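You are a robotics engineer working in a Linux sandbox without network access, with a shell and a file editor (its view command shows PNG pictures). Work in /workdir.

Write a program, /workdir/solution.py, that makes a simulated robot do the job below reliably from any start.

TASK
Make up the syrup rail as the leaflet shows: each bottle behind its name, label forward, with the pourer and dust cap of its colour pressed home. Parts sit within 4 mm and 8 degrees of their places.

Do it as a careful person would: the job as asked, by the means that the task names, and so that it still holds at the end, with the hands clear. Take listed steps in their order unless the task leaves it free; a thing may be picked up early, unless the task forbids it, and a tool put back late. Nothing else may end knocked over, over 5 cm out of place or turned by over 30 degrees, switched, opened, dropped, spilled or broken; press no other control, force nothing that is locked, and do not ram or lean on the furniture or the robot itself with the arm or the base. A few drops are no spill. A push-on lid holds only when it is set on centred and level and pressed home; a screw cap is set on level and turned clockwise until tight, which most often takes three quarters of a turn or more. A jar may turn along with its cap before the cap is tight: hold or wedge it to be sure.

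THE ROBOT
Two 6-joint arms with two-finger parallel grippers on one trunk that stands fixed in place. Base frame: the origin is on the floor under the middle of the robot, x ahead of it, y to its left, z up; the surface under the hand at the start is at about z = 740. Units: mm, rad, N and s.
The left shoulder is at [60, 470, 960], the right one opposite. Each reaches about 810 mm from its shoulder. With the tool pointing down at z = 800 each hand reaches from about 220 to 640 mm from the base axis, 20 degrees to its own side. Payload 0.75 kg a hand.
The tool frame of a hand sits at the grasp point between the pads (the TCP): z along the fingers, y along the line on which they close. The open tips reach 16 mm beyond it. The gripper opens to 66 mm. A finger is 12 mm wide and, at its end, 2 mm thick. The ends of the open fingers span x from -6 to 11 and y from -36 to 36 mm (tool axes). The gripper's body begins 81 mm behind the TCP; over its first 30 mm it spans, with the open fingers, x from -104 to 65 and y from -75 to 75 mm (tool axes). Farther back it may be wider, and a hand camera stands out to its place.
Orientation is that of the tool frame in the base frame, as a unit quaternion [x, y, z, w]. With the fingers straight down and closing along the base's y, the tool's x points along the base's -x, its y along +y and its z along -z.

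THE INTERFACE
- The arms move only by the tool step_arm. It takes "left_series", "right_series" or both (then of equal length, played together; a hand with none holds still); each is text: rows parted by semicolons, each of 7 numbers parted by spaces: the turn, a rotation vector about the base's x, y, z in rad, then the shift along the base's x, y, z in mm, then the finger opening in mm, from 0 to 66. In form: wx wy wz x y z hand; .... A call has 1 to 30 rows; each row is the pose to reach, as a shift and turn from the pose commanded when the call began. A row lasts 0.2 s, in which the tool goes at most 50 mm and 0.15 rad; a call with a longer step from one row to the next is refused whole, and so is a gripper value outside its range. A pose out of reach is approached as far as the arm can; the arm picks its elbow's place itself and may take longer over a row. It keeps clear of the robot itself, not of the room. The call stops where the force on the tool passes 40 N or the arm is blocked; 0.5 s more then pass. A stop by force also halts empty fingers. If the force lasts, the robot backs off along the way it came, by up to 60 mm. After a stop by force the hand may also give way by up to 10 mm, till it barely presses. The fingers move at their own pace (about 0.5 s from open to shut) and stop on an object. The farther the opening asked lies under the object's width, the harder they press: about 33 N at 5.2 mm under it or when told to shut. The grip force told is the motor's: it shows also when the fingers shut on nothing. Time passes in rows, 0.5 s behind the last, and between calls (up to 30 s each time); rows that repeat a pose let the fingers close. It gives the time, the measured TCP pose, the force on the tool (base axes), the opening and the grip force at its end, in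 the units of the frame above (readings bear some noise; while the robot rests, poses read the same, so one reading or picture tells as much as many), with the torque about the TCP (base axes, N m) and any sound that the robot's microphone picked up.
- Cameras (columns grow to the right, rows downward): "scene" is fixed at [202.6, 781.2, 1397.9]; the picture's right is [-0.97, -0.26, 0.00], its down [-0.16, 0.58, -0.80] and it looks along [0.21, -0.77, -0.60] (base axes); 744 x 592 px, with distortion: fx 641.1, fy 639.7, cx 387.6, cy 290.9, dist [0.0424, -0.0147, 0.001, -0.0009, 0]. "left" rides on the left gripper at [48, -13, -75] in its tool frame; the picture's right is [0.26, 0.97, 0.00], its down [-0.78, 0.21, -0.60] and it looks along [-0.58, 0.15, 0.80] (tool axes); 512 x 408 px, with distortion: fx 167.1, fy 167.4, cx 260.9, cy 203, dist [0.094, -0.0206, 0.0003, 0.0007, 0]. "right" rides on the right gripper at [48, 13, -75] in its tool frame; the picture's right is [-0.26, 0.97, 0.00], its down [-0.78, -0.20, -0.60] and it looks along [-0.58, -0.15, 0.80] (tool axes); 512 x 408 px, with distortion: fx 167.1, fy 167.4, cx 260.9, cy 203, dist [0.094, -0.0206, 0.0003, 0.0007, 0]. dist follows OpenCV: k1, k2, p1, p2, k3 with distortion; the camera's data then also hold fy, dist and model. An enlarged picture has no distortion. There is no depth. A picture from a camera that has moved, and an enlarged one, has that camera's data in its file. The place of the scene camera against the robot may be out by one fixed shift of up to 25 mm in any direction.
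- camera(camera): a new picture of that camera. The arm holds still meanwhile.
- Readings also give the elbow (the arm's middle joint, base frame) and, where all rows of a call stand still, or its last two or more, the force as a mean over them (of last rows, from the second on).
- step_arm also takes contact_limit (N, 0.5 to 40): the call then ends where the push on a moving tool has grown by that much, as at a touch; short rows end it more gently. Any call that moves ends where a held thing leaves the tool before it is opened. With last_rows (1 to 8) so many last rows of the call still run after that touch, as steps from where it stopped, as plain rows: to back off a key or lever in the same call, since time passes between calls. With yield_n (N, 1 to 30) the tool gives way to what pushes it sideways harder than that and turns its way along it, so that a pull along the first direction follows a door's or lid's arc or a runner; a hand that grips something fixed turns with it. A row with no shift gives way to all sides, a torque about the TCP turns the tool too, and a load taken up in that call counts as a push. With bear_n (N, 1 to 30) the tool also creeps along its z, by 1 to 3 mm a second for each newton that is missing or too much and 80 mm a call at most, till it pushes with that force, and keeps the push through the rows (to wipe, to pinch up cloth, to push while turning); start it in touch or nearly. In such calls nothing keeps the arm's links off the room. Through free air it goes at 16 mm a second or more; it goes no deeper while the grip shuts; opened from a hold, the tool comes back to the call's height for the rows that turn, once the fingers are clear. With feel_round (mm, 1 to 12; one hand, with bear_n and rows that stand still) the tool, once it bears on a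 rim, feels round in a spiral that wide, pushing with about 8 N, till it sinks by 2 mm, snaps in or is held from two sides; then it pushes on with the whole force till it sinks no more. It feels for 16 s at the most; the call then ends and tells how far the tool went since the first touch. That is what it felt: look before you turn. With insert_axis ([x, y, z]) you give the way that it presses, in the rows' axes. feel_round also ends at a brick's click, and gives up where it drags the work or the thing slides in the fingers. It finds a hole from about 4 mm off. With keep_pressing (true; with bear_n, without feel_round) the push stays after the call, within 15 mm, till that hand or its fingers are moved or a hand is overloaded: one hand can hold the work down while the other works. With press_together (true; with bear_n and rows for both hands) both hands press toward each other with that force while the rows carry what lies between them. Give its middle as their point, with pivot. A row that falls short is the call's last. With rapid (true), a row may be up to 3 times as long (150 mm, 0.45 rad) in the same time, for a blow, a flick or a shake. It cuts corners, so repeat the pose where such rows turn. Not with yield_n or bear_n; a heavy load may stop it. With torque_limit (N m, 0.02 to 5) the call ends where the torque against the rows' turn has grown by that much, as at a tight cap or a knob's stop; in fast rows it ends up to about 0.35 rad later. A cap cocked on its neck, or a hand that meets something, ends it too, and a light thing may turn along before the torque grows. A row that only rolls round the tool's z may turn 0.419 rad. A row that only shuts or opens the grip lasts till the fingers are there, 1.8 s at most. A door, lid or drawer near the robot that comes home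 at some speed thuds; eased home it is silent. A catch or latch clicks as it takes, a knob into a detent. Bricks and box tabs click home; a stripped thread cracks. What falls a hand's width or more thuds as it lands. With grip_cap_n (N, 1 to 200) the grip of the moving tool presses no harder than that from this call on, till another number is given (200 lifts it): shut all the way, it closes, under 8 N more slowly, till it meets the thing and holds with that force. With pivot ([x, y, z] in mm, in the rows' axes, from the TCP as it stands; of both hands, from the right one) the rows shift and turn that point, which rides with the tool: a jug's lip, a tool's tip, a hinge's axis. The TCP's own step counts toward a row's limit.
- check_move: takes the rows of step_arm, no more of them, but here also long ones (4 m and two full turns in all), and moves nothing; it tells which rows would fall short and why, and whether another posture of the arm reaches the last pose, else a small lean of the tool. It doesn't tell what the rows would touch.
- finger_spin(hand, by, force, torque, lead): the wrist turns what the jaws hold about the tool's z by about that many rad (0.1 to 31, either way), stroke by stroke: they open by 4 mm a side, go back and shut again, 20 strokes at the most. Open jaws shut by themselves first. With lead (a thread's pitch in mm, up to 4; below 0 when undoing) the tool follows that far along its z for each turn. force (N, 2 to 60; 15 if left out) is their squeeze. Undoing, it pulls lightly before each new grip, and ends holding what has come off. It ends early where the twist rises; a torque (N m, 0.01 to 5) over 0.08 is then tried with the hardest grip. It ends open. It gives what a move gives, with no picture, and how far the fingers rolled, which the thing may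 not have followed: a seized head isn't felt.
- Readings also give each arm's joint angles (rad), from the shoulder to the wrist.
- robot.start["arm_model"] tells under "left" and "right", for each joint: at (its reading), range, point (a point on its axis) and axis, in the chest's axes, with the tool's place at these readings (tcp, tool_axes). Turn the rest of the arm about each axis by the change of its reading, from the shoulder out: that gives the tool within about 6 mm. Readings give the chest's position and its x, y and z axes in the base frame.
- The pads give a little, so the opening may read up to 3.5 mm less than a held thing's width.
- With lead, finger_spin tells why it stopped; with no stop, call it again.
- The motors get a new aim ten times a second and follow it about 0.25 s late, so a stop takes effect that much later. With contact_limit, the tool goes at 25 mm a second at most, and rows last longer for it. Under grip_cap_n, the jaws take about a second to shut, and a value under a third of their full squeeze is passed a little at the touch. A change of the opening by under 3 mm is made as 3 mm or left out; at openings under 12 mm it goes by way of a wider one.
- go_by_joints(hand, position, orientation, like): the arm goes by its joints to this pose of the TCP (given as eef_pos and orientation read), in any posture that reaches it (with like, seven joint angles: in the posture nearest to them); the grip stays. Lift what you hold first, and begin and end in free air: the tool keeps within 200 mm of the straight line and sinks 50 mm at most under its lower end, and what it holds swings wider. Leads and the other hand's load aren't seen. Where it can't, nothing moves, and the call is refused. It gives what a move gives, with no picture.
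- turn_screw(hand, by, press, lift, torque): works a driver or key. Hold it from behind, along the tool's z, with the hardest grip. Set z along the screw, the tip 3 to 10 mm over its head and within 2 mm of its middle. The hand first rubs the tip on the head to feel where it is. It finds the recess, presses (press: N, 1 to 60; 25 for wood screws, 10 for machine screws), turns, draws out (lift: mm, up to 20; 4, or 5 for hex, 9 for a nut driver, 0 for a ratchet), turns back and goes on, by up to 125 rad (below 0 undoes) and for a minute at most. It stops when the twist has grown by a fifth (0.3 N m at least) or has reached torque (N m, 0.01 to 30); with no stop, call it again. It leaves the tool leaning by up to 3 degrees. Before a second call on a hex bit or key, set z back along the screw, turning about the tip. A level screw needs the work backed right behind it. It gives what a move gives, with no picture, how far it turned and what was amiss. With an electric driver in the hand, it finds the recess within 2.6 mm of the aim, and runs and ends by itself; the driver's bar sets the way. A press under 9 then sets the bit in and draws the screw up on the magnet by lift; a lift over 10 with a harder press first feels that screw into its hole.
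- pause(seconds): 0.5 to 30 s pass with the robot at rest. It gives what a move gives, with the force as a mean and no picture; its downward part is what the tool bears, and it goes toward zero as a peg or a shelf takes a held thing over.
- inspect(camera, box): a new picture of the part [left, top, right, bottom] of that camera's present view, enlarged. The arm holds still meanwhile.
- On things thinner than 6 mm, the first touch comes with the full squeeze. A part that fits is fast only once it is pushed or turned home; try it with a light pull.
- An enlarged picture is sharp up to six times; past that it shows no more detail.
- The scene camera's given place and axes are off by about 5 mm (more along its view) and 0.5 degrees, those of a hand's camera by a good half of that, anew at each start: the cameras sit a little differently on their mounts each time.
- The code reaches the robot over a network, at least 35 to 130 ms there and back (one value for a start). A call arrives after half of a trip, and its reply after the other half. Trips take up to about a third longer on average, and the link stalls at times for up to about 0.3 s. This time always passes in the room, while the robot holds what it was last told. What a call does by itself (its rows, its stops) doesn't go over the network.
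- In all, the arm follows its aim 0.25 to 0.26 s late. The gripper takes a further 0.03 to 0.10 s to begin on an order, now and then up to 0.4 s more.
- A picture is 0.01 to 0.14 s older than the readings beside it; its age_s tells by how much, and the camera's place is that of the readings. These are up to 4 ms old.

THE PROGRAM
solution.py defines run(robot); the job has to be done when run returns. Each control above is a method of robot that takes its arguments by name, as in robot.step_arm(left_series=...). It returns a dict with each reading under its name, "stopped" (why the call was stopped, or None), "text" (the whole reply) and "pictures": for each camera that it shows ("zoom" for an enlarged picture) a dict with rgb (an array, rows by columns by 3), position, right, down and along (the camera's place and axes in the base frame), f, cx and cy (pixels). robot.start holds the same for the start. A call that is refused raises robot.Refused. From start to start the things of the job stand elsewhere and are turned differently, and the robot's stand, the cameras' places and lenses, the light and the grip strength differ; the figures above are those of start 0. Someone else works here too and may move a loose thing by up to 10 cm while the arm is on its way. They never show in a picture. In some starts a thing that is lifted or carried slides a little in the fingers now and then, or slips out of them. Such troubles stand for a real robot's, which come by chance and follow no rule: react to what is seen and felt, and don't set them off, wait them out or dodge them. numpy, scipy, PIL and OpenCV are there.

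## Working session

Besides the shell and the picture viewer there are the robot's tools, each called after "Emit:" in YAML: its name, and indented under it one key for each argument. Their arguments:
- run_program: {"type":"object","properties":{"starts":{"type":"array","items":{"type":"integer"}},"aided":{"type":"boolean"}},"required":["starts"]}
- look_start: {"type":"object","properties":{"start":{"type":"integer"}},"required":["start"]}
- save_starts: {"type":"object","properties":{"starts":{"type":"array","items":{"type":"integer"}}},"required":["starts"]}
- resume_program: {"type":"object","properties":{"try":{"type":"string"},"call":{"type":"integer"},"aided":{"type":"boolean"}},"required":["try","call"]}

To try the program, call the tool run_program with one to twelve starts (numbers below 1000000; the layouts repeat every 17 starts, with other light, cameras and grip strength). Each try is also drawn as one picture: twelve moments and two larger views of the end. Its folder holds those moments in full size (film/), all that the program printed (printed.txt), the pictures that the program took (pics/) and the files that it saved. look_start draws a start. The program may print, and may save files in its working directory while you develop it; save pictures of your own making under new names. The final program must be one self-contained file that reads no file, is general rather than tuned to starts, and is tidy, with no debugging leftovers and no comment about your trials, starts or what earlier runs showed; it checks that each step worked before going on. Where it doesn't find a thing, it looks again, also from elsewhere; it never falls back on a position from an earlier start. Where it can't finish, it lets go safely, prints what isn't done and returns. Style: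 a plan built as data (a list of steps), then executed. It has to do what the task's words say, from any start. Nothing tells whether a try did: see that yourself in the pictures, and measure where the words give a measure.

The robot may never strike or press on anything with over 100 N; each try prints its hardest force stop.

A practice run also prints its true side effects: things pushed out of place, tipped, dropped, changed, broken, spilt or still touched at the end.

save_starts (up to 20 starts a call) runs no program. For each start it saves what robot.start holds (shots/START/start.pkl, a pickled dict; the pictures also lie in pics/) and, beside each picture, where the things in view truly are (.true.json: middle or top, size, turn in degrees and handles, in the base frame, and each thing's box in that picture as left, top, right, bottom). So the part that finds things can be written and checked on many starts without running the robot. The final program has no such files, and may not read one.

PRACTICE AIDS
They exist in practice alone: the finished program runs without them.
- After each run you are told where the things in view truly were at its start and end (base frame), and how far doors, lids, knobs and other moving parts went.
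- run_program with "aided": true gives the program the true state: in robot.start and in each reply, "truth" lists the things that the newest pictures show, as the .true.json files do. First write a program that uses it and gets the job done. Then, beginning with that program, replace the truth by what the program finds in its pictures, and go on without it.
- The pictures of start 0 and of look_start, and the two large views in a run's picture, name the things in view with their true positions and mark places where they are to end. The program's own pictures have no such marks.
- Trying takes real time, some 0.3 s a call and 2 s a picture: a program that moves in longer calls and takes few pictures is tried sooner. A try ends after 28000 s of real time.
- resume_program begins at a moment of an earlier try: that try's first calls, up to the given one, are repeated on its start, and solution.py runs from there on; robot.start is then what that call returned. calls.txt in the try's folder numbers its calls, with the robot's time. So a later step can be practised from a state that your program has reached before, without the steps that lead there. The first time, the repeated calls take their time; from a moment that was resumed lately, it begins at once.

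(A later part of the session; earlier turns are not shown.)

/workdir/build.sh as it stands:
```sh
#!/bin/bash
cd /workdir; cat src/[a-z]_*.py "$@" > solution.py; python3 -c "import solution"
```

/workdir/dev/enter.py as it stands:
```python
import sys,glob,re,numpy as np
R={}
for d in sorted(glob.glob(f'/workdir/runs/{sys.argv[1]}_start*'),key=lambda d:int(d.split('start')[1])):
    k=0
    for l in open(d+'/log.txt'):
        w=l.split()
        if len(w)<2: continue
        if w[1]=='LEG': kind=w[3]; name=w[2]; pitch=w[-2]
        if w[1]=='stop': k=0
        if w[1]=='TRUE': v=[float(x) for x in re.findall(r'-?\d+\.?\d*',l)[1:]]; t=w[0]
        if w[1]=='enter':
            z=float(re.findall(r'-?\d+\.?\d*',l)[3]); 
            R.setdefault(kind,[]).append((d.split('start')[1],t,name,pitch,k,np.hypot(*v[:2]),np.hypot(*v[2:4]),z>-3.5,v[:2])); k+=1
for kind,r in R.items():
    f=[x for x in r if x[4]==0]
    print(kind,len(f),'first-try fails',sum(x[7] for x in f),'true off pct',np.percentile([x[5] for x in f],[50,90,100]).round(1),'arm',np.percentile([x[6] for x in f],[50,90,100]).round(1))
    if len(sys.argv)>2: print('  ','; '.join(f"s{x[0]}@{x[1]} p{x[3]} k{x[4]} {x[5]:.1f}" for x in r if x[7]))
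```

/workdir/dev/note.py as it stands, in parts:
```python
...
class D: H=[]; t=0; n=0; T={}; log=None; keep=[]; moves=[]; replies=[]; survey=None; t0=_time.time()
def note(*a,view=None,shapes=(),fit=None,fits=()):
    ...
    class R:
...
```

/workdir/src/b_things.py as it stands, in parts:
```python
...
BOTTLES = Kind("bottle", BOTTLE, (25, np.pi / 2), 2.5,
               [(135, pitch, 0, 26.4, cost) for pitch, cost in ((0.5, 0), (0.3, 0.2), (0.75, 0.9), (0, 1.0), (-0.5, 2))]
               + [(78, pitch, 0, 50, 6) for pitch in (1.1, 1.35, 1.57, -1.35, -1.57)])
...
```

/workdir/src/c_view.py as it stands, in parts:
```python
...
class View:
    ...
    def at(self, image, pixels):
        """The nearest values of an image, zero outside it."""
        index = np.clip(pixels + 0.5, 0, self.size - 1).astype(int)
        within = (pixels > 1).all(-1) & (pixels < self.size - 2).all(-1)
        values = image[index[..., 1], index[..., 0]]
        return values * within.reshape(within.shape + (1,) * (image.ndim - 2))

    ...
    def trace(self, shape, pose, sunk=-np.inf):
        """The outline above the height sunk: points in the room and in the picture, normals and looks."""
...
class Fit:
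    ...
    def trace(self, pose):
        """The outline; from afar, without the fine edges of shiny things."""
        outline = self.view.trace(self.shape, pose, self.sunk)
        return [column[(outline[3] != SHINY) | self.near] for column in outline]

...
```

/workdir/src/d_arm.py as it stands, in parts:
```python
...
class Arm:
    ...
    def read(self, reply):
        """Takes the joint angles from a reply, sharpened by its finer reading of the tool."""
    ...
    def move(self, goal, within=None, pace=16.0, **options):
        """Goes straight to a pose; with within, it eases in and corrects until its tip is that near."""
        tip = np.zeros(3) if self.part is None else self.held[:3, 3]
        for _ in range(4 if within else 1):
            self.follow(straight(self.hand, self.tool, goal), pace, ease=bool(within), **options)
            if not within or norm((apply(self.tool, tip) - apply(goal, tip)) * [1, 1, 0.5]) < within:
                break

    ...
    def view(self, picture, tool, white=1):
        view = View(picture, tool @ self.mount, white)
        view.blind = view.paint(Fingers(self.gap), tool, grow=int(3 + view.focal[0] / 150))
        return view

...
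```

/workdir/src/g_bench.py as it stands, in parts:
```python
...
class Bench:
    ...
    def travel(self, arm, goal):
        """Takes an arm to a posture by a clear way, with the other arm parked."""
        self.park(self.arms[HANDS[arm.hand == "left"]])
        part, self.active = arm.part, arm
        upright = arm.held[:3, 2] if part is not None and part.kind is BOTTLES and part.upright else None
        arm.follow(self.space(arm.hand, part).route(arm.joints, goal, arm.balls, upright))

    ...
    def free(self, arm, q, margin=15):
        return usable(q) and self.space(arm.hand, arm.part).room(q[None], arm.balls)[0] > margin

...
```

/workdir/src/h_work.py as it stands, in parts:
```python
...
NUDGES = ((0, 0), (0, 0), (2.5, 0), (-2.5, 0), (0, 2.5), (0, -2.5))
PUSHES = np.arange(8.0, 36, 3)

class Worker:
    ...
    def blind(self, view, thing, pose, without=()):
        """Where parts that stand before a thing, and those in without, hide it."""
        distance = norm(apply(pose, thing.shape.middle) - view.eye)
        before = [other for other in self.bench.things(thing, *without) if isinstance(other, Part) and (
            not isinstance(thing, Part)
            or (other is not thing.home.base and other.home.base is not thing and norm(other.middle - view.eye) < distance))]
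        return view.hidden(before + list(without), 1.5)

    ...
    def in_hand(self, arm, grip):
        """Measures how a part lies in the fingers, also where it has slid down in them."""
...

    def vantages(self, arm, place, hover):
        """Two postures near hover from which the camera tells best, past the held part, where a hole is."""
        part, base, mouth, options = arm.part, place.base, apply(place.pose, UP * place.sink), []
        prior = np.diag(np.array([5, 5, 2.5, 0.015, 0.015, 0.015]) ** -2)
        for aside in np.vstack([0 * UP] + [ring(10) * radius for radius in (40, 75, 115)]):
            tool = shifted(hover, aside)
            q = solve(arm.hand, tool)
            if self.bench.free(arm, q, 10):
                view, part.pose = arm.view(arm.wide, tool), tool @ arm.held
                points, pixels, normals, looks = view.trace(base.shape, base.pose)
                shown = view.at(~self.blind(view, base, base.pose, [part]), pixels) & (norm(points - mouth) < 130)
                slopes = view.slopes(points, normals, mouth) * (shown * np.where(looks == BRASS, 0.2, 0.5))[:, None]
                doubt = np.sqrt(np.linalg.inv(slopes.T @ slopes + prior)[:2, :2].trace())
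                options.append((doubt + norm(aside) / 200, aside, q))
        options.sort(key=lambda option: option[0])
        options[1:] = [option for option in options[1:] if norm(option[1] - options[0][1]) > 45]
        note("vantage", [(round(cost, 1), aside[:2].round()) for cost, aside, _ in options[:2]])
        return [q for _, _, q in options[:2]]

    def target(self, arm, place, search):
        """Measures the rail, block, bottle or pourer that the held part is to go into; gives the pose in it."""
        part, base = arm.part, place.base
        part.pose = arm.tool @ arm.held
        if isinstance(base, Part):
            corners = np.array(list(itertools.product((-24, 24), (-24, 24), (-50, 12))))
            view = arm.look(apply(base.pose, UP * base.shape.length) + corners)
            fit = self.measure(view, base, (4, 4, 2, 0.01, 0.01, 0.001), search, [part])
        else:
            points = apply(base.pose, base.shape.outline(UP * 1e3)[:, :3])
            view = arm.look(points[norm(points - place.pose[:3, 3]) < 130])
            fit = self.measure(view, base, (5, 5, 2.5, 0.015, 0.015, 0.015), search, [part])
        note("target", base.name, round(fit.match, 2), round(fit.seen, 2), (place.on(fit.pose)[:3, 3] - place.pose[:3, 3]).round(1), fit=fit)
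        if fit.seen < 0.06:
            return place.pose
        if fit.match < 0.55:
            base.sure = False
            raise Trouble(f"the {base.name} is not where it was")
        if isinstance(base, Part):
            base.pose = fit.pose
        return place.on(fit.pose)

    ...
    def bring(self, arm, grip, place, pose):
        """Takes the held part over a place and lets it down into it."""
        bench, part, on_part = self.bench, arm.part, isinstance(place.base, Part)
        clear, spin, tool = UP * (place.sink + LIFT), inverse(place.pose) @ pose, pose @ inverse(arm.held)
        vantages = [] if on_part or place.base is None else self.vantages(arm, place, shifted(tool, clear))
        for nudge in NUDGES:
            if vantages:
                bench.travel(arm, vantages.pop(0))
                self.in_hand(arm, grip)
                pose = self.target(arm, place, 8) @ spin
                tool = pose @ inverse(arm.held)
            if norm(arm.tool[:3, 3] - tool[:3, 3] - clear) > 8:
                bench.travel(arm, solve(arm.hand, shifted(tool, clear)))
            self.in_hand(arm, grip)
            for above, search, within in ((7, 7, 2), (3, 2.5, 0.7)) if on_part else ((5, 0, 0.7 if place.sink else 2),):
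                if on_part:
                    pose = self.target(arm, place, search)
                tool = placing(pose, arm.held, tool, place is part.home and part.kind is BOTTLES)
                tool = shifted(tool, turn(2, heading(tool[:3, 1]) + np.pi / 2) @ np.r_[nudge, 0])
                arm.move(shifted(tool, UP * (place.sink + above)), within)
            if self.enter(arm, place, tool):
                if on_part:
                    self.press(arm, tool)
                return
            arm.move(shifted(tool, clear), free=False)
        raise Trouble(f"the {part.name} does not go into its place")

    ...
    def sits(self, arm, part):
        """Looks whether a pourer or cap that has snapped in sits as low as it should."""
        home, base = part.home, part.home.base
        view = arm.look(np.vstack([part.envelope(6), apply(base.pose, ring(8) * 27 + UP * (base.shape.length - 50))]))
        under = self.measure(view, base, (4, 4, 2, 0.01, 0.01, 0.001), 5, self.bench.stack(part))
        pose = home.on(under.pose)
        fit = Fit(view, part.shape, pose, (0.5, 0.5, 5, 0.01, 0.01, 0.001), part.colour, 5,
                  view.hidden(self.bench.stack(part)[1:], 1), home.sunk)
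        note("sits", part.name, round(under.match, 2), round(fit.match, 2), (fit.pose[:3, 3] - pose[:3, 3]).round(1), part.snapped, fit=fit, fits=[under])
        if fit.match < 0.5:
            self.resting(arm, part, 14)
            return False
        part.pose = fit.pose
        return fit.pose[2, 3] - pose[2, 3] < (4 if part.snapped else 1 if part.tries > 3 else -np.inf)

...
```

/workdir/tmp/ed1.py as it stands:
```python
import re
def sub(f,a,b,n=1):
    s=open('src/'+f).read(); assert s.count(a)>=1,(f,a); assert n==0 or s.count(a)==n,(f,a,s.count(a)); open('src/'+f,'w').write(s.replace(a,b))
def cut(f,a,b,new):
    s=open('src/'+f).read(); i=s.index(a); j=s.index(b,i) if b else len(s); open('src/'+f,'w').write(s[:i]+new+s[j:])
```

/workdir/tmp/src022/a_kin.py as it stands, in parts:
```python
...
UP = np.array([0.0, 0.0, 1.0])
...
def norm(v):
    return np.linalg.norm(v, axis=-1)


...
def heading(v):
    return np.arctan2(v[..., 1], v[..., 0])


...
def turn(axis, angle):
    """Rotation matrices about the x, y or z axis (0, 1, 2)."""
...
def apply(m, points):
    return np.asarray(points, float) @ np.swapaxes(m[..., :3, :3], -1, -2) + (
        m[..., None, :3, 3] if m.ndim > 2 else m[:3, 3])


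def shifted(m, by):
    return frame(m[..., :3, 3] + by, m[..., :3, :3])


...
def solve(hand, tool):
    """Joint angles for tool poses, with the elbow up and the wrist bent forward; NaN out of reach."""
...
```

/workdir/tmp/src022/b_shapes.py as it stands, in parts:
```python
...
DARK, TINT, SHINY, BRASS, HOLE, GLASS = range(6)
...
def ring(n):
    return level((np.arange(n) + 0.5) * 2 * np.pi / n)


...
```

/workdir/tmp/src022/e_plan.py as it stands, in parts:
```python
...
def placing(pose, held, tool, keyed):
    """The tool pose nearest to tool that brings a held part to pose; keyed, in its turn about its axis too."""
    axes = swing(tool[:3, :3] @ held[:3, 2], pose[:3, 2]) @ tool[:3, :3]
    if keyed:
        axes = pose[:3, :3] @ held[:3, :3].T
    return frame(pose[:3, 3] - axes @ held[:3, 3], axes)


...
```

```bash
cd /workdir && cat > tmp/ed2.py <<'E'
exec(open('tmp/ed1.py').read())
cut('h_work.py',"    def vantages(","    def target(",'''    def doubt_from(self, arm, tool, place):
        """By how many mm a picture from this pose, taken past the held part, would leave a place in doubt."""
        part, base, mouth = arm.part, place.base, apply(place.pose, UP * place.sink)
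        view, part.pose = arm.view(arm.wide, tool), tool @ arm.held
        points, pixels, normals, looks = view.trace(base.shape, base.pose)
        shown = view.at(~self.blind(view, base, base.pose, [part]), pixels)
        shown &= norm(points - mouth) < (50 if isinstance(base, Part) else 130)
        slopes = view.slopes(points, normals, mouth) * (shown * np.where(np.isin(looks, (BRASS, SHINY)), 0.2, 0.5))[:, None]
        prior = np.diag(np.array([5, 5, 2.5, 0.015, 0.015, 0.015]) ** -2)
        return np.sqrt(np.linalg.inv(slopes.T @ slopes + prior)[:2, :2].trace())

    def vantages(self, arm, place, hover):
        """Two postures at or near hover from which a place is best measured."""
        options = []
        for aside in np.vstack([0 * UP] + [ring(8) * radius - UP * lower for radius, lower in ASIDES]):
            q = solve(arm.hand, shifted(hover, aside))
            if self.bench.free(arm, q, 10 if aside.any() else 0):
                options.append((self.doubt_from(arm, shifted(hover, aside), place) + norm(aside) / 200, aside, q))
        options.sort(key=lambda option: option[0])
        options[1:] = [option for option in options[1:] if norm(option[1] - options[0][1]) > 30]
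        note("vantage", *[f"{cost:.1f} {aside.round()}" for cost, aside, _ in options[:2]], "hover", [round(o[0], 1) for o in options if not o[1].any()])
        return [q for _, _, q in options[:2]]

''')
sub('h_work.py',"PUSHES = ","ASIDES = ((35, 0), (40, 25), (75, 0), (115, 0))\nPUSHES = ")
sub('h_work.py',"vantages = [] if on_part or place.base is None else","vantages = [] if place.base is None else")
sub('h_work.py','''            if norm(arm.tool[:3, 3] - tool[:3, 3] - clear) > 8:
                bench.travel(arm, solve(arm.hand, shifted(tool, clear)))
            self.in_hand(arm, grip)
            for above, search, within in ((7, 7, 2), (3, 2.5, 0.7)) if on_part else ((5, 0, 0.7 if place.sink else 2),):
                if on_part:
                    pose = self.target(arm, place, search)
                tool = placing(pose, arm.held, tool, place is part.home and part.kind is BOTTLES)
                tool = shifted(tool, turn(2, heading(tool[:3, 1]) + np.pi / 2) @ np.r_[nudge, 0])
                arm.move(shifted(tool, UP * (place.sink + above)), within)
''','''            if norm(arm.tool[:3, 3] - tool[:3, 3] - clear) > 12:
                bench.travel(arm, solve(arm.hand, shifted(tool, clear)))
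            if on_part:
                arm.move(shifted(tool, UP * (place.sink + 7)), 2)
            self.in_hand(arm, grip)
            if on_part:
                pose = self.target(arm, place, 3)
            tool = placing(pose, arm.held, tool, place is part.home and part.kind is BOTTLES)
            tool = shifted(tool, turn(2, heading(tool[:3, 1]) + np.pi / 2) @ np.r_[nudge, 0])
            arm.move(shifted(tool, UP * (place.sink + (3 if on_part else 5))), 0.7 if place.sink else 2)
''')
sub('h_work.py',"        if fit.match < 0.5:\n            self.resting","        if fit.match < 0.35:\n            self.resting")
E
python3 tmp/ed2.py; ./build.sh dev/note.py; python3 - <<'E'
import pickle,numpy as np,glob
np.set_printoptions(suppress=True,precision=1,linewidth=200)
import re
# how far the 2nd on-part measurement differs from the 1st
for kind in('bottle','pourer'):
  A=[];B=[]
  for f in glob.glob('/workdir/runs/024_*/log.txt'):
    k=0
    for l in open(f):
        if ' stop ' in l: k=0
        m=re.search(r'target \w+ '+kind+r' (\S+) (\S+) \[(.*)\]',l)
        if m:
            v=np.array(m[3].split(),float); (A if k==0 else B if k==1 else []).append([float(m[1]),np.hypot(*v[:2]),abs(v[2])]); k+=1
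  print(kind,np.percentile(A,[10,50,90],axis=0).T.tolist(),np.percentile(B,[10,50,90],axis=0).T.round(2).tolist())
E
```

```text
bottle [[0.799, 0.875, 0.931], [0.27691912100215504, 0.6203658925317489, 1.4719747242845287], [0.0, 0.3, 1.0200000000000002]] [[0.79, 0.87, 0.94], [0.1, 0.3, 0.67], [0.0, 0.1, 0.42]]
pourer [[0.736, 0.92, 0.96], [0.5466671639841867, 1.218604033816507, 4.396790651673494], [0.1, 0.75, 2.810000000000001]] [[0.79, 0.94, 1.0], [0.15, 0.41, 1.29], [0.0, 0.2, 0.89]]
```

Emit:
run_program:
  starts: [17,18,20,22,23,24,25,29,30,32]
  aided: true

```text
start 17: the program ran to its end; ended at 1148 s after 648 calls; force stops 0; side effects: none; picture: runs/025_start17/film.png
truly, at the start (base frame, mm): bottle rail middle [503.0, 85.0, 756.0], turned -95.0 degrees; mint bottle middle [489.0, -303.0, 810.0], turned 22.0 degrees; honey bottle middle [581.0, 351.0, 810.0], turned -153.0 degrees; berry bottle middle [626.0, -230.0, 810.0], turned -98.0 degrees; violet bottle middle [474.0, 462.0, 810.0], turned -86.0 degrees; orgeat bottle middle [454.0, 326.0, 810.0], turned 103.0 degrees; green pourer middle [340.0, -170.0, 779.0], turned -91.0 degrees; green dust cap middle [366.0, 260.0, 756.0], turned -95.0 degrees; yellow pourer middle [343.0, -20.0, 779.0], turned -91.0 degrees; yellow dust cap middle [325.0, 330.0, 756.0], turned -94.0 degrees; red pourer middle [339.0, -220.0, 779.0], turned -91.0 degrees; red dust cap middle [390.0, 52.0, 748.0], turned 13.0 degrees; purple pourer middle [342.0, -70.0, 779.0], turned -91.0 degrees; purple dust cap middle [383.0, 298.0, 756.0], turned -94.0 degrees; blue pourer middle [341.0, -120.0, 779.0], turned -91.0 degrees; blue dust cap middle [344.0, 200.0, 756.0], turned -88.0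 degrees
truly, at the end (base frame, mm): bottle rail middle [503.0, 85.0, 756.0], turned -95.0 degrees; mint bottle middle [514.0, 232.0, 820.0], turned -94.0 degrees; honey bottle middle [509.0, 159.0, 820.0], turned -95.0 degrees; berry bottle middle [502.0, 85.0, 820.0], turned -95.0 degrees; violet bottle middle [497.0, 10.0, 820.0], turned -96.0 degrees; orgeat bottle middle [491.0, -63.0, 820.0], turned -96.0 degrees; green pourer middle [514.0, 232.0, 904.0], turned -33.0 degrees; green dust cap middle [514.0, 232.0, 926.0], turned -38.0 degrees; yellow pourer middle [509.0, 159.0, 904.0], turned -64.0 degrees; yellow dust cap middle [509.0, 159.0, 926.0], turned -174.0 degrees; red pourer middle [502.0, 85.0, 904.0], turned -4.0 degrees; red dust cap middle [502.0, 85.0, 926.0], turned 156.0 degrees; purple dust cap middle [497.0, 10.0, 926.0], turned 126.0 degrees; blue pourer middle [491.0, -63.0, 904.0], turned 23.0 degrees; blue dust cap middle [491.0, -63.0, 926.0], turned 144.0 degrees; ring arm middle [381.0, -770.0, 753.0], turned -170.0 degrees
Done: find the rail and measure the arms
Done: stand each bottle behind its name
Done: press the pourers into the bottles
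Done: press the dust caps onto the pourers
Done: look the rail over
Done: take the hands clear

start 18: the program ran to its end; ended at 1484 s after 842 calls; force stops 0; side effects: none; picture: runs/025_start18/film.png
truly, at the start (base frame, mm): bottle rail middle [572.0, -42.0, 756.0], turned -76.0 degrees; mint bottle middle [664.0, -423.0, 810.0], turned -43.0 degrees; honey bottle middle [693.0, 209.0, 810.0], turned -144.0 degrees; berry bottle middle [529.0, -310.0, 810.0], turned -130.0 degrees; violet bottle middle [582.0, 288.0, 810.0], turned -111.0 degrees; orgeat bottle middle [575.0, 205.0, 810.0], turned -91.0 degrees; green pourer middle [407.0, -295.0, 779.0], turned -90.0 degrees; green dust cap middle [517.0, 198.0, 756.0], turned -67.0 degrees; yellow pourer middle [404.0, -69.0, 753.0], turned -132.0 degrees; yellow dust cap middle [470.0, 307.0, 756.0], turned -63.0 degrees; red pourer middle [407.0, -345.0, 779.0], turned -90.0 degrees; red dust cap middle [380.0, 12.0, 748.0], turned -156.0 degrees; purple pourer middle [406.0, -195.0, 779.0], turned -90.0 degrees; purple dust cap middle [446.0, 239.0, 756.0], turned -89.0 degrees; blue pourer middle [407.0, -245.0, 779.0], turned -90.0 degrees; blue dust cap middle [436.0, 110.0, 756.0], turned -111.0 degrees
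truly, at the end (base frame, mm): bottle rail middle [572.0, -42.0, 756.0], turned -76.0 degrees; mint bottle middle [535.0, 101.0, 820.0], turned -77.0 degrees; honey bottle middle [554.0, 30.0, 820.0], turned -76.0 degrees; berry bottle middle [572.0, -41.0, 820.0], turned -76.0 degrees; violet bottle middle [591.0, -113.0, 820.0], turned -77.0 degrees; orgeat bottle middle [608.0, -186.0, 820.0], turned -76.0 degrees; green pourer middle [535.0, 101.0, 904.0], turned -149.0 degrees; green dust cap middle [535.0, 101.0, 926.0], turned -53.0 degrees; yellow pourer middle [554.0, 30.0, 904.0], turned -153.0 degrees; yellow dust cap middle [554.0, 30.0, 926.0], turned -5.0 degrees; red pourer middle [572.0, -41.0, 904.0], turned 163.0 degrees; red dust cap middle [572.0, -41.0, 926.0], turned 163.0 degrees; purple pourer middle [591.0, -113.0, 904.0], turned 13.0 degrees; purple dust cap middle [591.0, -113.0, 926.0], turned -137.0 degrees; blue pourer middle [608.0, -186.0, 904.0], turned 28.0 degrees; blue dust cap middle [608.0, -186.0, 926.0], turned -128.0 degrees
Done: find the rail and measure the arms
Trying another place, because the left arm stopped: stopped in row 6 (left hand): the held thing left the tool; the commanded pose is now the measured one.
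Trouble: the orgeat bottle is no longer held.
Done: stand each bottle behind its name
Trouble: the green pourer is not where it was.
Done: press the pourers into the bottles
Done: press the dust caps onto the pourers
Done: look the rail over
Done: take the hands clear

start 20: the program ran to its end; ended at 1198 s after 686 calls; force stops 0; side effects: none; picture: runs/025_start20/film.png
truly, at the start (base frame, mm): bottle rail middle [549.0, 3.0, 756.0], turned -94.0 degrees; mint bottle middle [477.0, -353.0, 810.0], turned -68.0 degrees; honey bottle middle [598.0, 260.0, 810.0], turned -125.0 degrees; berry bottle middle [667.0, -221.0, 810.0], turned -165.0 degrees; violet bottle middle [602.0, 369.0, 810.0], turned -78.0 degrees; orgeat bottle middle [500.0, 307.0, 810.0], turned -103.0 degrees; green pourer middle [428.0, -206.0, 779.0], turned -88.0 degrees; green dust cap middle [463.0, 158.0, 756.0], turned -128.0 degrees; yellow pourer middle [421.0, -56.0, 779.0], turned -88.0 degrees; yellow dust cap middle [479.0, 247.0, 756.0], turned -113.0 degrees; red pourer middle [430.0, -256.0, 779.0], turned -88.0 degrees; red dust cap middle [400.0, 15.0, 748.0], turned -134.0 degrees; purple pourer middle [423.0, -106.0, 779.0], turned -88.0 degrees; purple dust cap middle [429.0, 262.0, 748.0], turned 114.0 degrees; blue pourer middle [426.0, -156.0, 779.0], turned -88.0 degrees; blue dust cap middle [369.0, 141.0, 756.0], turned -86.0 degrees
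truly, at the end (base frame, mm): bottle rail middle [549.0, 3.0, 756.0], turned -94.0 degrees; honey bottle middle [553.0, 77.0, 820.0], turned -97.0 degrees; berry bottle middle [548.0, 2.0, 820.0], turned -93.0 degrees; violet bottle middle [544.0, -71.0, 820.0], turned -92.0 degrees; orgeat bottle middle [538.0, -145.0, 820.0], turned -94.0 degrees; yellow pourer middle [553.0, 77.0, 904.0], turned -62.0 degrees; yellow dust cap middle [553.0, 77.0, 926.0], turned -42.0 degrees; red pourer middle [548.0, 2.0, 904.0], turned 160.0 degrees; red dust cap middle [548.0, 2.0, 926.0], turned -167.0 degrees; purple pourer middle [544.0, -71.0, 904.0], turned -155.0 degrees; purple dust cap middle [544.0, -71.0, 926.0], turned 147.0 degrees; blue pourer middle [538.0, -145.0, 904.0], turned -138.0 degrees; blue dust cap middle [538.0, -145.0, 926.0], turned -105.0 degrees
Done: find the rail and measure the arms
Done: stand each bottle behind its name
Done: press the pourers into the bottles
Done: press the dust caps onto the pourers
Done: look the rail over
Done: take the hands clear

start 22: the program ran to its end; ended at 866 s after 429 calls; force stops 0; side effects: none; picture: runs/025_start22/film.png
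truly, at the start (base frame, mm): bottle rail middle [486.0, 63.0, 756.0], turned -93.0 degrees; mint bottle middle [476.0, -306.0, 810.0], turned 14.0 degrees; honey bottle middle [588.0, 360.0, 810.0], turned -153.0 degrees; berry bottle middle [653.0, -214.0, 810.0], turned -146.0 degrees; violet bottle middle [396.0, 436.0, 810.0], turned -63.0 degrees; orgeat bottle middle [509.0, 308.0, 810.0], turned -96.0 degrees; green pourer middle [377.0, -76.0, 779.0], turned -90.0 degrees; green dust cap middle [411.0, 342.0, 748.0], turned -172.0 degrees; yellow pourer middle [378.0, 74.0, 779.0], turned -90.0 degrees; yellow dust cap middle [477.0, 394.0, 748.0], turned 28.0 degrees; red pourer middle [377.0, -126.0, 779.0], turned -90.0 degrees; red dust cap middle [348.0, 150.0, 756.0], turned -91.0 degrees; purple pourer middle [378.0, 24.0, 779.0], turned -90.0 degrees; purple dust cap middle [339.0, 288.0, 756.0], turned -118.0 degrees; blue pourer middle [378.0, -26.0, 779.0], turned -90.0 degrees; blue dust cap middle [406.0, 248.0, 748.0], turned -58.0 degrees
truly, at the end (base frame, mm): bottle rail middle [486.0, 63.0, 756.0], turned -93.0 degrees; mint bottle middle [494.0, 210.0, 820.0], turned -92.0 degrees; honey bottle middle [490.0, 137.0, 820.0], turned -92.0 degrees; berry bottle middle [742.0, -168.0, 763.0], turned -66.0 degrees; violet bottle middle [396.0, 436.0, 810.0], turned -63.0 degrees; orgeat bottle middle [479.0, -85.0, 820.0], turned -94.0 degrees; green pourer middle [377.0, -76.0, 779.0], turned -90.0 degrees; green dust cap middle [411.0, 342.0, 748.0], turned -172.0 degrees; yellow pourer middle [378.0, 74.0, 779.0], turned -90.0 degrees; yellow dust cap middle [477.0, 394.0, 748.0], turned 28.0 degrees; red pourer middle [377.0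, -126.0, 779.0], turned -90.0 degrees; red dust cap middle [348.0, 150.0, 756.0], turned -91.0 degrees; purple pourer middle [378.0, 24.0, 779.0], turned -90.0 degrees; purple dust cap middle [339.0, 288.0, 756.0], turned -118.0 degrees; blue pourer middle [378.0, -26.0, 779.0], turned -90.0 degrees; blue dust cap middle [406.0, 248.0, 748.0], turned -58.0 degrees
Done: find the rail and measure the arms
Trying another place, because the right arm stopped: stopped in row 5 (right hand): the held thing left the tool; the commanded pose is now the measured one.
Trouble: the berry bottle is no longer held.
Trouble: a bottle could not be found or seated.
Trouble: a bottle could not be found or seated.
Trouble: a bottle could not be found or seated.
Trouble: a bottle could not be found or seated.
Trouble: a bottle could not be found or seated.
Trouble: a bottle could not be found or seated.
Trouble: a bottle could not be found or seated.
Trouble: a bottle could not be found or seated.
Trouble: a bottle could not be found or seated.
Trouble: a bottle could not be found or seated.
Trouble: a bottle could not be found or seated.
Trouble: a bottle could not be found or seated.
Trouble: a bottle could not be found or seated.
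Trouble: a bottle could not be found or seated.
Trouble: a bottle could not be found or seated.
Not done: stand each bottle behind its name; press the pourers into the bottles; press the dust caps onto the pourers; look the rail over
Not in place: green pourer, green dust cap, yellow pourer, yellow dust cap, berry bottle, red pourer, red dust cap, violet bottle, purple pourer, purple dust cap, blue pourer, blue dust cap

start 23: the program ran to its end; ended at 1212 s after 679 calls; force stops 0; side effects: none; picture: runs/025_start23/film.png
truly, at the start (base frame, mm): bottle rail middle [531.0, 25.0, 756.0], turned -91.0 degrees; mint bottle middle [598.0, -368.0, 810.0], turned -22.0 degrees; honey bottle middle [642.0, 211.0, 810.0], turned -135.0 degrees; berry bottle middle [462.0, -306.0, 810.0], turned -116.0 degrees; violet bottle middle [552.0, 290.0, 810.0], turned -61.0 degrees; orgeat bottle middle [436.0, 318.0, 810.0], turned -92.0 degrees; green pourer middle [371.0, -143.0, 779.0], turned -79.0 degrees; green dust cap middle [334.0, 193.0, 748.0], turned -138.0 degrees; yellow pourer middle [342.0, 4.0, 779.0], turned -79.0 degrees; yellow dust cap middle [330.0, 323.0, 756.0], turned -124.0 degrees; red pourer middle [381.0, -192.0, 779.0], turned -79.0 degrees; red dust cap middle [332.0, 93.0, 748.0], turned 170.0 degrees; purple pourer middle [352.0, -45.0, 779.0], turned -79.0 degrees; purple dust cap middle [377.0, 257.0, 748.0], turned -148.0 degrees; blue pourer middle [362.0, -94.0, 779.0], turned -79.0 degrees; blue dust cap middle [378.0, 103.0, 756.0], turned -65.0 degrees
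truly, at the end (base frame, mm): bottle rail middle [531.0, 25.0, 756.0], turned -91.0 degrees; honey bottle middle [532.0, 98.0, 820.0], turned -93.0 degrees; berry bottle middle [532.0, 25.0, 820.0], turned -92.0 degrees; violet bottle middle [530.0, -49.0, 820.0], turned -91.0 degrees; orgeat bottle middle [529.0, -123.0, 820.0], turned -92.0 degrees; green dust cap middle [534.0, 172.0, 926.0], turned -147.0 degrees; yellow pourer middle [532.0, 98.0, 904.0], turned -58.0 degrees; yellow dust cap middle [532.0, 98.0, 926.0], turned 101.0 degrees; red pourer middle [532.0, 25.0, 904.0], turned 29.0 degrees; red dust cap middle [532.0, 25.0, 926.0], turned 176.0 degrees; purple pourer middle [530.0, -49.0, 904.0], turned -1.0 degrees; purple dust cap middle [530.0, -49.0, 926.0], turned 167.0 degrees; blue pourer middle [529.0, -123.0, 904.0], turned -121.0 degrees; blue dust cap middle [529.0, -123.0, 926.0], turned -81.0 degrees
Done: find the rail and measure the arms
Done: stand each bottle behind its name
Done: press the pourers into the bottles
Done: press the dust caps onto the pourers
Done: look the rail over
Done: take the hands clear

start 24: the program ran to its end; ended at 1222 s after 698 calls; force stops 0; side effects: none; picture: runs/025_start24/film.png
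truly, at the start (base frame, mm): bottle rail middle [522.0, -15.0, 756.0], turned -81.0 degrees; mint bottle middle [478.0, -378.0, 810.0], turned -57.0 degrees; honey bottle middle [565.0, 242.0, 810.0], turned -149.0 degrees; berry bottle middle [695.0, -269.0, 810.0], turned -95.0 degrees; violet bottle middle [552.0, 345.0, 810.0], turned -146.0 degrees; orgeat bottle middle [457.0, 245.0, 810.0], turned -92.0 degrees; green pourer middle [389.0, -295.0, 779.0], turned -92.0 degrees; green dust cap middle [410.0, 163.0, 748.0], turned 6.0 degrees; yellow pourer middle [395.0, -146.0, 779.0], turned -92.0 degrees; yellow dust cap middle [338.0, 250.0, 756.0], turned -74.0 degrees; red pourer middle [387.0, -345.0, 779.0], turned -92.0 degrees; red dust cap middle [393.0, -43.0, 748.0], turned -98.0 degrees; purple pourer middle [393.0, -196.0, 779.0], turned -92.0 degrees; purple dust cap middle [395.0, 245.0, 756.0], turned -111.0 degrees; blue pourer middle [391.0, -245.0, 779.0], turned -92.0 degrees; blue dust cap middle [355.0, 4.0, 756.0], turned -75.0 degrees
truly, at the end (base frame, mm): bottle rail middle [522.0, -15.0, 756.0], turned -81.0 degrees; mint bottle middle [499.0, 130.0, 820.0], turned -82.0 degrees; honey bottle middle [511.0, 58.0, 820.0], turned -83.0 degrees; berry bottle middle [521.0, -15.0, 820.0], turned -77.0 degrees; violet bottle middle [534.0, -88.0, 820.0], turned -81.0 degrees; orgeat bottle middle [545.0, -162.0, 820.0], turned -82.0 degrees; green pourer middle [499.0, 130.0, 904.0], turned 39.0 degrees; green dust cap middle [499.0, 130.0, 926.0], turned -152.0 degrees; yellow pourer middle [511.0, 58.0, 904.0], turned 25.0 degrees; yellow dust cap middle [511.0, 58.0, 926.0], turned 176.0 degrees; red pourer middle [521.0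, -15.0, 904.0], turned 177.0 degrees; red dust cap middle [521.0, -15.0, 926.0], turned -143.0 degrees; purple pourer middle [534.0, -88.0, 904.0], turned 39.0 degrees; purple dust cap middle [534.0, -88.0, 926.0], turned -11.0 degrees; blue pourer middle [545.0, -162.0, 904.0], turned -126.0 degrees; blue dust cap middle [545.0, -162.0, 926.0], turned -96.0 degrees
Done: find the rail and measure the arms
Done: stand each bottle behind its name
Done: press the pourers into the bottles
Trouble: the red dust cap is not where it was.
Done: press the dust caps onto the pourers
Done: look the rail over
Done: take the hands clear

start 25: the program ran to its end; ended at 1084 s after 625 calls; force stops 0; side effects: none; picture: runs/025_start25/film.png
truly, at the start (base frame, mm): bottle rail middle [516.0, -143.0, 756.0], turned -87.0 degrees; mint bottle middle [523.0, -475.0, 810.0], turned -85.0 degrees; honey bottle middle [688.0, 113.0, 810.0], turned -97.0 degrees; berry bottle middle [616.0, -424.0, 810.0], turned -36.0 degrees; violet bottle middle [567.0, 236.0, 810.0], turned -78.0 degrees; orgeat bottle middle [606.0, 123.0, 810.0], turned -72.0 degrees; green pourer middle [411.0, -398.0, 779.0], turned -84.0 degrees; green dust cap middle [498.0, 109.0, 748.0], turned 45.0 degrees; yellow pourer middle [396.0, -248.0, 779.0], turned -84.0 degrees; yellow dust cap middle [466.0, 184.0, 748.0], turned 33.0 degrees; red pourer middle [416.0, -447.0, 779.0], turned -84.0 degrees; red dust cap middle [375.0, -72.0, 756.0], turned -78.0 degrees; purple pourer middle [401.0, -298.0, 779.0], turned -84.0 degrees; purple dust cap middle [437.0, 105.0, 756.0], turned -79.0 degrees; blue pourer middle [406.0, -348.0, 779.0], turned -84.0 degrees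; blue dust cap middle [433.0, -127.0, 756.0], turned -71.0 degrees
truly, at the end (base frame, mm): bottle rail middle [516.0, -143.0, 756.0], turned -87.0 degrees; mint bottle middle [509.0, 5.0, 820.0], turned -87.0 degrees; honey bottle middle [512.0, -70.0, 820.0], turned -89.0 degrees; berry bottle middle [515.0, -143.0, 820.0], turned -88.0 degrees; violet bottle middle [520.0, -217.0, 820.0], turned -87.0 degrees; orgeat bottle middle [524.0, -292.0, 820.0], turned -89.0 degrees; green pourer middle [509.0, 5.0, 904.0], turned 17.0 degrees; green dust cap middle [509.0, 5.0, 926.0], turned 85.0 degrees; yellow pourer middle [512.0, -70.0, 904.0], turned 48.0 degrees; yellow dust cap middle [512.0, -70.0, 926.0], turned 150.0 degrees; red pourer middle [515.0, -143.0, 904.0], turned 17.0 degrees; red dust cap middle [515.0, -143.0, 926.0], turned -92.0 degrees; purple pourer middle [520.0, -217.0, 904.0], turned 47.0 degrees; purple dust cap middle [520.0, -217.0, 926.0], turned -79.0 degrees; blue pourer middle [524.0, -292.0, 904.0], turned 33.0 degrees; blue dust cap middle [524.0, -292.0, 926.0], turned -24.0 degrees
Done: find the rail and measure the arms
Done: stand each bottle behind its name
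Done: press the pourers into the bottles
Done: press the dust caps onto the pourers
Done: look the rail over
Done: take the hands clear

start 29: the program ran to its end; ended at 1427 s after 790 calls; force stops 0; side effects: none; picture: runs/025_start29/film.png
truly, at the start (base frame, mm): bottle rail middle [534.0, -101.0, 756.0], turned -98.0 degrees; mint bottle middle [601.0, -474.0, 810.0], turned -57.0 degrees; honey bottle middle [564.0, 171.0, 810.0], turned -130.0 degrees; berry bottle middle [588.0, -385.0, 810.0], turned -110.0 degrees; violet bottle middle [411.0, 303.0, 810.0], turned -41.0 degrees; orgeat bottle middle [453.0, 216.0, 810.0], turned 64.0 degrees; green pourer middle [373.0, -342.0, 779.0], turned -76.0 degrees; green dust cap middle [339.0, 96.0, 756.0], turned -97.0 degrees; yellow pourer middle [364.0, -91.0, 753.0], turned 159.0 degrees; yellow dust cap middle [341.0, 198.0, 756.0], turned -117.0 degrees; red pourer middle [385.0, -390.0, 779.0], turned -76.0 degrees; red dust cap middle [429.0, 45.0, 748.0], turned -22.0 degrees; purple pourer middle [350.0, -245.0, 779.0], turned -76.0 degrees; purple dust cap middle [471.0, 123.0, 756.0], turned -75.0 degrees; blue pourer middle [362.0, -293.0, 779.0], turned -76.0 degrees; blue dust cap middle [433.0, -12.0, 748.0], turned -157.0 degrees
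truly, at the end (base frame, mm): bottle rail middle [534.0, -101.0, 756.0], turned -98.0 degrees; mint bottle middle [554.0, 44.0, 820.0], turned -96.0 degrees; honey bottle middle [543.0, -28.0, 820.0], turned -97.0 degrees; berry bottle middle [534.0, -102.0, 820.0], turned -98.0 degrees; violet bottle middle [523.0, -175.0, 820.0], turned -97.0 degrees; orgeat bottle middle [512.0, -248.0, 820.0], turned -100.0 degrees; green pourer middle [554.0, 44.0, 904.0], turned 63.0 degrees; green dust cap middle [554.0, 44.0, 926.0], turned 3.0 degrees; yellow pourer middle [543.0, -28.0, 904.0], turned 170.0 degrees; yellow dust cap middle [543.0, -28.0, 926.0], turned 7.0 degrees; red pourer middle [534.0, -102.0, 904.0], turned -156.0 degrees; red dust cap middle [534.0, -102.0, 926.0], turned 141.0 degrees; purple dust cap middle [523.0, -175.0, 926.0], turned -128.0 degrees; blue pourer middle [512.0, -248.0, 904.0], turned 37.0 degrees; blue dust cap middle [512.0, -248.0, 926.0], turned -75.0 degrees; pourer block middle [349.0, -301.0, 749.0], turned -77.0 degrees
Done: find the rail and measure the arms
Trouble: the right arm stopped: stopped in row 5 (right hand): the held thing left the tool; the commanded pose is now the measured one.
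Trouble: the right arm stopped: stopped in row 5 (right hand): the held thing left the tool; the commanded pose is now the measured one.
Done: stand each bottle behind its name
Done: press the pourers into the bottles
Done: press the dust caps onto the pourers
Done: look the rail over
Done: take the hands clear

start 30: the program ran to its end; ended at 1261 s after 728 calls; force stops 0; side effects: none; picture: runs/025_start30/film.png
truly, at the start (base frame, mm): bottle rail middle [575.0, -92.0, 756.0], turned -91.0 degrees; mint bottle middle [522.0, -412.0, 810.0], turned 37.0 degrees; honey bottle middle [589.0, 171.0, 810.0], turned -150.0 degrees; berry bottle middle [609.0, -369.0, 810.0], turned -129.0 degrees; violet bottle middle [436.0, 318.0, 810.0], turned 28.0 degrees; orgeat bottle middle [484.0, 222.0, 810.0], turned -62.0 degrees; green pourer middle [412.0, -343.0, 779.0], turned -102.0 degrees; green dust cap middle [501.0, 114.0, 756.0], turned -100.0 degrees; yellow pourer middle [451.0, -98.0, 753.0], turned 165.0 degrees; yellow dust cap middle [442.0, 111.0, 748.0], turned 4.0 degrees; red pourer middle [402.0, -392.0, 779.0], turned -102.0 degrees; red dust cap middle [419.0, -28.0, 748.0], turned 28.0 degrees; purple pourer middle [432.0, -246.0, 779.0], turned -102.0 degrees; purple dust cap middle [506.0, 56.0, 756.0], turned -119.0 degrees; blue pourer middle [422.0, -295.0, 779.0], turned -102.0 degrees; blue dust cap middle [466.0, -33.0, 756.0], turned -86.0 degrees
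truly, at the end (base frame, mm): bottle rail middle [575.0, -92.0, 756.0], turned -91.0 degrees; mint bottle middle [578.0, 56.0, 820.0], turned -88.0 degrees; honey bottle middle [577.0, -18.0, 820.0], turned -91.0 degrees; berry bottle middle [576.0, -93.0, 820.0], turned -92.0 degrees; violet bottle middle [573.0, -166.0, 820.0], turned -92.0 degrees; orgeat bottle middle [573.0, -240.0, 820.0], turned -92.0 degrees; green dust cap middle [578.0, 56.0, 926.0], turned -157.0 degrees; yellow pourer middle [577.0, -18.0, 904.0], turned -166.0 degrees; yellow dust cap middle [577.0, -18.0, 926.0], turned 160.0 degrees; red pourer middle [576.0, -93.0, 904.0], turned 164.0 degrees; red dust cap middle [576.0, -93.0, 926.0], turned 163.0 degrees; purple pourer middle [573.0, -166.0, 904.0], turned -2.0 degrees; purple dust cap middle [573.0, -166.0, 926.0], turned -136.0 degrees; blue pourer middle [573.0, -240.0, 904.0], turned -138.0 degrees; blue dust cap middle [573.0, -240.0, 926.0], turned -134.0 degrees; pourer block middle [421.0, -295.0, 749.0], turned -102.0 degrees
Done: find the rail and measure the arms
Done: stand each bottle behind its name
Done: press the pourers into the bottles
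Done: press the dust caps onto the pourers
Done: look the rail over
Done: take the hands clear

start 32: the program ran to its end; ended at 1287 s after 708 calls; force stops 0; side effects: none; picture: runs/025_start32/film.png
truly, at the start (base frame, mm): bottle rail middle [534.0, -141.0, 756.0], turned -105.0 degrees; mint bottle middle [560.0, -474.0, 810.0], turned -68.0 degrees; honey bottle middle [559.0, 159.0, 810.0], turned 60.0 degrees; berry bottle middle [697.0, -380.0, 810.0], turned 110.0 degrees; violet bottle middle [531.0, 265.0, 810.0], turned 7.0 degrees; orgeat bottle middle [466.0, 142.0, 810.0], turned -41.0 degrees; green pourer middle [364.0, -298.0, 779.0], turned -91.0 degrees; green dust cap middle [410.0, 20.0, 748.0], turned 135.0 degrees; yellow pourer middle [367.0, -148.0, 779.0], turned -91.0 degrees; yellow dust cap middle [381.0, 184.0, 756.0], turned -101.0 degrees; red pourer middle [364.0, -348.0, 779.0], turned -91.0 degrees; red dust cap middle [367.0, -83.0, 756.0], turned -117.0 degrees; purple pourer middle [366.0, -198.0, 779.0], turned -91.0 degrees; purple dust cap middle [340.0, 113.0, 756.0], turned -100.0 degrees; blue pourer middle [365.0, -248.0, 779.0], turned -91.0 degrees; blue dust cap middle [411.0, -41.0, 756.0], turned -53.0 degrees
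truly, at the end (base frame, mm): bottle rail middle [534.0, -141.0, 756.0], turned -105.0 degrees; mint bottle middle [571.0, 1.0, 820.0], turned -103.0 degrees; honey bottle middle [552.0, -70.0, 820.0], turned -103.0 degrees; berry bottle middle [533.0, -142.0, 820.0], turned -105.0 degrees; violet bottle middle [515.0, -214.0, 820.0], turned -106.0 degrees; orgeat bottle middle [496.0, -285.0, 820.0], turned -108.0 degrees; green pourer middle [571.0, 1.0, 904.0], turned 0.0 degrees; green dust cap middle [571.0, 1.0, 926.0], turned 106.0 degrees; yellow pourer middle [552.0, -70.0, 904.0], turned -57.0 degrees; yellow dust cap middle [552.0, -70.0, 926.0], turned -2.0 degrees; red pourer middle [533.0, -142.0, 904.0], turned -121.0 degrees; red dust cap middle [533.0, -142.0, 926.0], turned -133.0 degrees; purple pourer middle [515.0, -214.0, 904.0], turned -136.0 degrees; purple dust cap middle [515.0, -214.0, 926.0], turned -130.0 degrees; blue pourer middle [496.0, -285.0, 904.0], turned -149.0 degrees; blue dust cap middle [496.0, -285.0, 926.0], turned -68.0 degrees
Done: find the rail and measure the arms
Trouble: the right arm stopped: stopped in row 5 (right hand): the held thing left the tool; the commanded pose is now the measured one.
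Done: stand each bottle behind its name
Done: press the pourers into the bottles
Done: press the dust caps onto the pourers
Done: look the rail over
Done: take the hands clear
```

```bash
cd /workdir && python3 dev/verdict.py 025; python3 dev/enter.py 025; for s in 18 22 29 32; do echo == $s; dev/lg 025_start$s -B4 "REPLY stopped" | grep -vE "label|rest" | cut -c1-95; done
```

```text
025_start17 yaw [1, 0, 0, -1, -1] ok snaps 10 legs 17 enterfail 1 slid 2 gone 0 trouble 0 [('1148', '1287')]
025_start18 yaw [-1, 0, 0, -1, 0] ok snaps 10 legs 25 enterfail 7 slid 0 gone 0 trouble 3 [('1484', '1568')]
025_start20 yaw [2, -3, 1, 2, 0] ok snaps 10 legs 19 enterfail 2 slid 2 gone 0 trouble 0 [('1198', '1290')]
025_start22 yaw [1, 1, 27, 30, -1] BAD green pourer:334 green dust cap:236 yellow pourer:179 snaps 0 legs 15 enterfail 2 slid 0 gone 0 trouble 17 [('866', '892')]
025_start23 yaw [2, -2, -1, 0, -1] ok snaps 10 legs 18 enterfail 4 slid 1 gone 0 trouble 0 [('1212', '1340')]
025_start24 yaw [-1, -2, 4, 0, -1] ok snaps 10 legs 20 enterfail 3 slid 1 gone 0 trouble 1 [('1222', '1368')]
025_start25 yaw [0, -2, -1, 0, -2] ok snaps 10 legs 18 enterfail 1 slid 1 gone 0 trouble 0 [('1084', '1204')]
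025_start29 yaw [2, 1, 0, 1, -2] ok snaps 10 legs 21 enterfail 5 slid 2 gone 0 trouble 2 [('1427', '1467')]
025_start30 yaw [3, 0, -1, -1, -1] ok snaps 10 legs 18 enterfail 8 slid 1 gone 0 trouble 0 [('1261', '1358')]
025_start32 yaw [2, 2, 0, -1, -3] ok snaps 10 legs 20 enterfail 2 slid 1 gone 0 trouble 1 [('1287', '1395')]
bottle 51 first-try fails 14 true off pct [2.  3.6 5.1] arm [0.8 2.5 5.9]
pourer 46 first-try fails 7 true off pct [1.  2.2 4.5] arm [0.5 1.5 3. ]
dust 45 first-try fails 3 true off pct [1.4 2.2 3.2] arm [0.5 1.3 3.6]
== 18
194 grip orgeatB left 0.5 24.2 [0.2 0.3 0.4] 
196 held orgeatB 0.92 0.79 [1.4 0.1 0.4] [0.1 -0.2 -0.] #13
196 stop table [456. 32. 740.] 1.0 
198 REPLY stopped in row 6 (left hand): the held thing left the tool; the commanded pose is now
== 22
416 held berryB 0.95 0.62 [1.7 0. -0.3] [0.3 0.2 0.] #45
416 stop home [492. 65. 750.] 1.0 
416 vantage 1.6 [-32. -13. 0.] 1.7 [44. -106. 0.] hover [np.float64(5.1)] 
419 REPLY stopped in row 5 (right hand): the held thing left the tool; the commanded pose is no
== 29
243 grip orgeatB right 0.5 24.9 [0.1 -0. -0.2] 
245 REPLY stopped in row 5 (right hand): the held thing left the tool; the commanded pose is no
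--
289 grip orgeatB right 0.5 24.9 [0.2 -0.1 -0.] 
291 REPLY stopped in row 5 (right hand): the held thing left the tool; the commanded pose is no
== 32
483 grip honeyB right 0.75 24.0 [0.2 0.4 0.8] 
485 REPLY stopped in row 5 (right hand): the held thing left the tool; the commanded pose is no
```

```bash
cd /workdir && cat > tmp/t10.py <<'E'
import pickle,numpy as np,glob
np.set_printoptions(suppress=True,precision=0)
for d in sorted(glob.glob('runs/025_*'))+['runs/019_start7']:
    P=pickle.load(open(d+'/keep.pkl','rb')); R=P[3]; H=P[6] if len(P)>6 else []
    for i,(n,r) in enumerate(R):
        if r.get('stopped') and 'left the tool' in r['stopped']:
            h='left' if 'left hand' in r['stopped'] else 'right'
            print(d[5:],h)
            S=[x for x in R[i-3:i+3] if x[0]=='step_arm']
            for n,x in S: print('  ',x['time'],np.array(x[h+'_eef_pos']),x[h+'_finger_gap'],x[h+'_gripper_force'],'STOP' if x.get('stopped') else '',x.get('heard') or '')
            print('  ',[(round(t),np.int_(c).tolist()) for t,nm,c,y in H if r['time']-6<t<r['time']+25 and 'bottle' in nm and 'rail' not in nm][:3])
E
python3 tmp/t10.py; dev/lg 025_start22 "^(4[2-9]|[5-8][0-9])[0-9] " | grep -v TROUBLE | cut -c1-60 | head -24
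```

```text
025_start18 left
   194.1 [575. 202. 875.] 24.2 32.9  
   195.6 [574. 203. 891.] 24.2 32.9  
   198.1 [535. 128. 948.] 0.0 25.8 STOP 
   199.6 [539. 125. 983.] 0.0 25.1  
   200.8 [539. 124. 983.] 0.0 24.8  
   [(194, [576, 205, 810]), (196, [574, 206, 825]), (196, [574, 206, 826])]
025_start22 right
   414.4 [ 656. -214.  876.] 24.4 33.0  
   416.1 [ 657. -213.  892.] 24.4 33.2  
   418.7 [ 626. -153.  974.] 0.0 26.0 STOP 
   420.5 [ 629. -151. 1012.] 0.0 26.1  
   421.7 [ 629. -151. 1013.] 0.0 26.2  
   [(414, [654, -215, 810]), (416, [654, -215, 826]), (416, [654, -215, 827])]
025_start29 right
   239.5 [371.  12. 876.] 42.0 0.1  
   241.4 [370.  11. 876.] 42.0 0.0  
   242.8 [370.  11. 876.] 24.9 32.9  
   244.9 [372.  13. 900.] 0.0 22.8 STOP 
   246.1 [372.  13. 900.] 0.0 23.3  
   247.5 [372.  13. 900.] 42.3 0.0  
   [(245, [372, 5, 810])]
025_start29 right
   287.2 [370.  10. 876.] 42.0 0.0  
   288.6 [370.  10. 876.] 24.9 33.1  
   290.6 [372.  12. 901.] 0.0 24.5 STOP 
   291.8 [372.  12. 901.] 0.0 24.3  
   293.3 [372.  12. 901.] 42.0 0.0  
   [(291, [375, 7, 810])]
025_start32 right
   479.5 [486.  58. 873.] 41.9 0.0  
   482.0 [486.  59. 876.] 41.9 0.1  
   483.4 [485.  59. 876.] 24.0 33.7  
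   485.4 [486.  60. 901.] 0.0 23.7 STOP 
   486.6 [486.  60. 901.] 0.0 23.8  
   488.0 [486.  60. 900.] 41.6 0.0  
   [(485, [479, 67, 810])]
437 identify berryB 0.14 #46
504 identify berryB 0.01 #47
513 identify berryB 0.28 #48
579 identify berryB 0.02 #49
588 identify berryB 0.25 #50
633 identify berryB 0.34 #51
642 identify berryB 0.02 #52
642 LEG violetB left 0.5 inf 
664 identify berryB 0.13 #53
730 identify berryB 0.01 #54
739 identify berryB 0.27 #55
801 identify berryB 0.33 #56
811 identify berryB 0.02 #57
851 identify berryB 0.33 #58
860 identify berryB 0.02 #59
860 LEG violetB left 0.5 inf 
860 LEG violetB left 0.5 inf 
860 LEG violetB left 0.5 inf 
860 LEG violetB left 0.5 inf 
860 LEG violetB left 0.5 inf 
860 LEG violetB left 0.5 inf 
860 LEG violetB left 0.5 inf 
860 LEG violetB left 0.5 inf 
860 LEG violetB left 0.5 inf Traceback (most recent call last):
  File "/workdir/tmp/t10.py", line 4, in <module>
    P=pickle.load(open(d+'/keep.pkl','rb')); R=P[3]; H=P[6] if len(P)>6 else []
                                               ~^^^
IndexError: tuple index out of range
```

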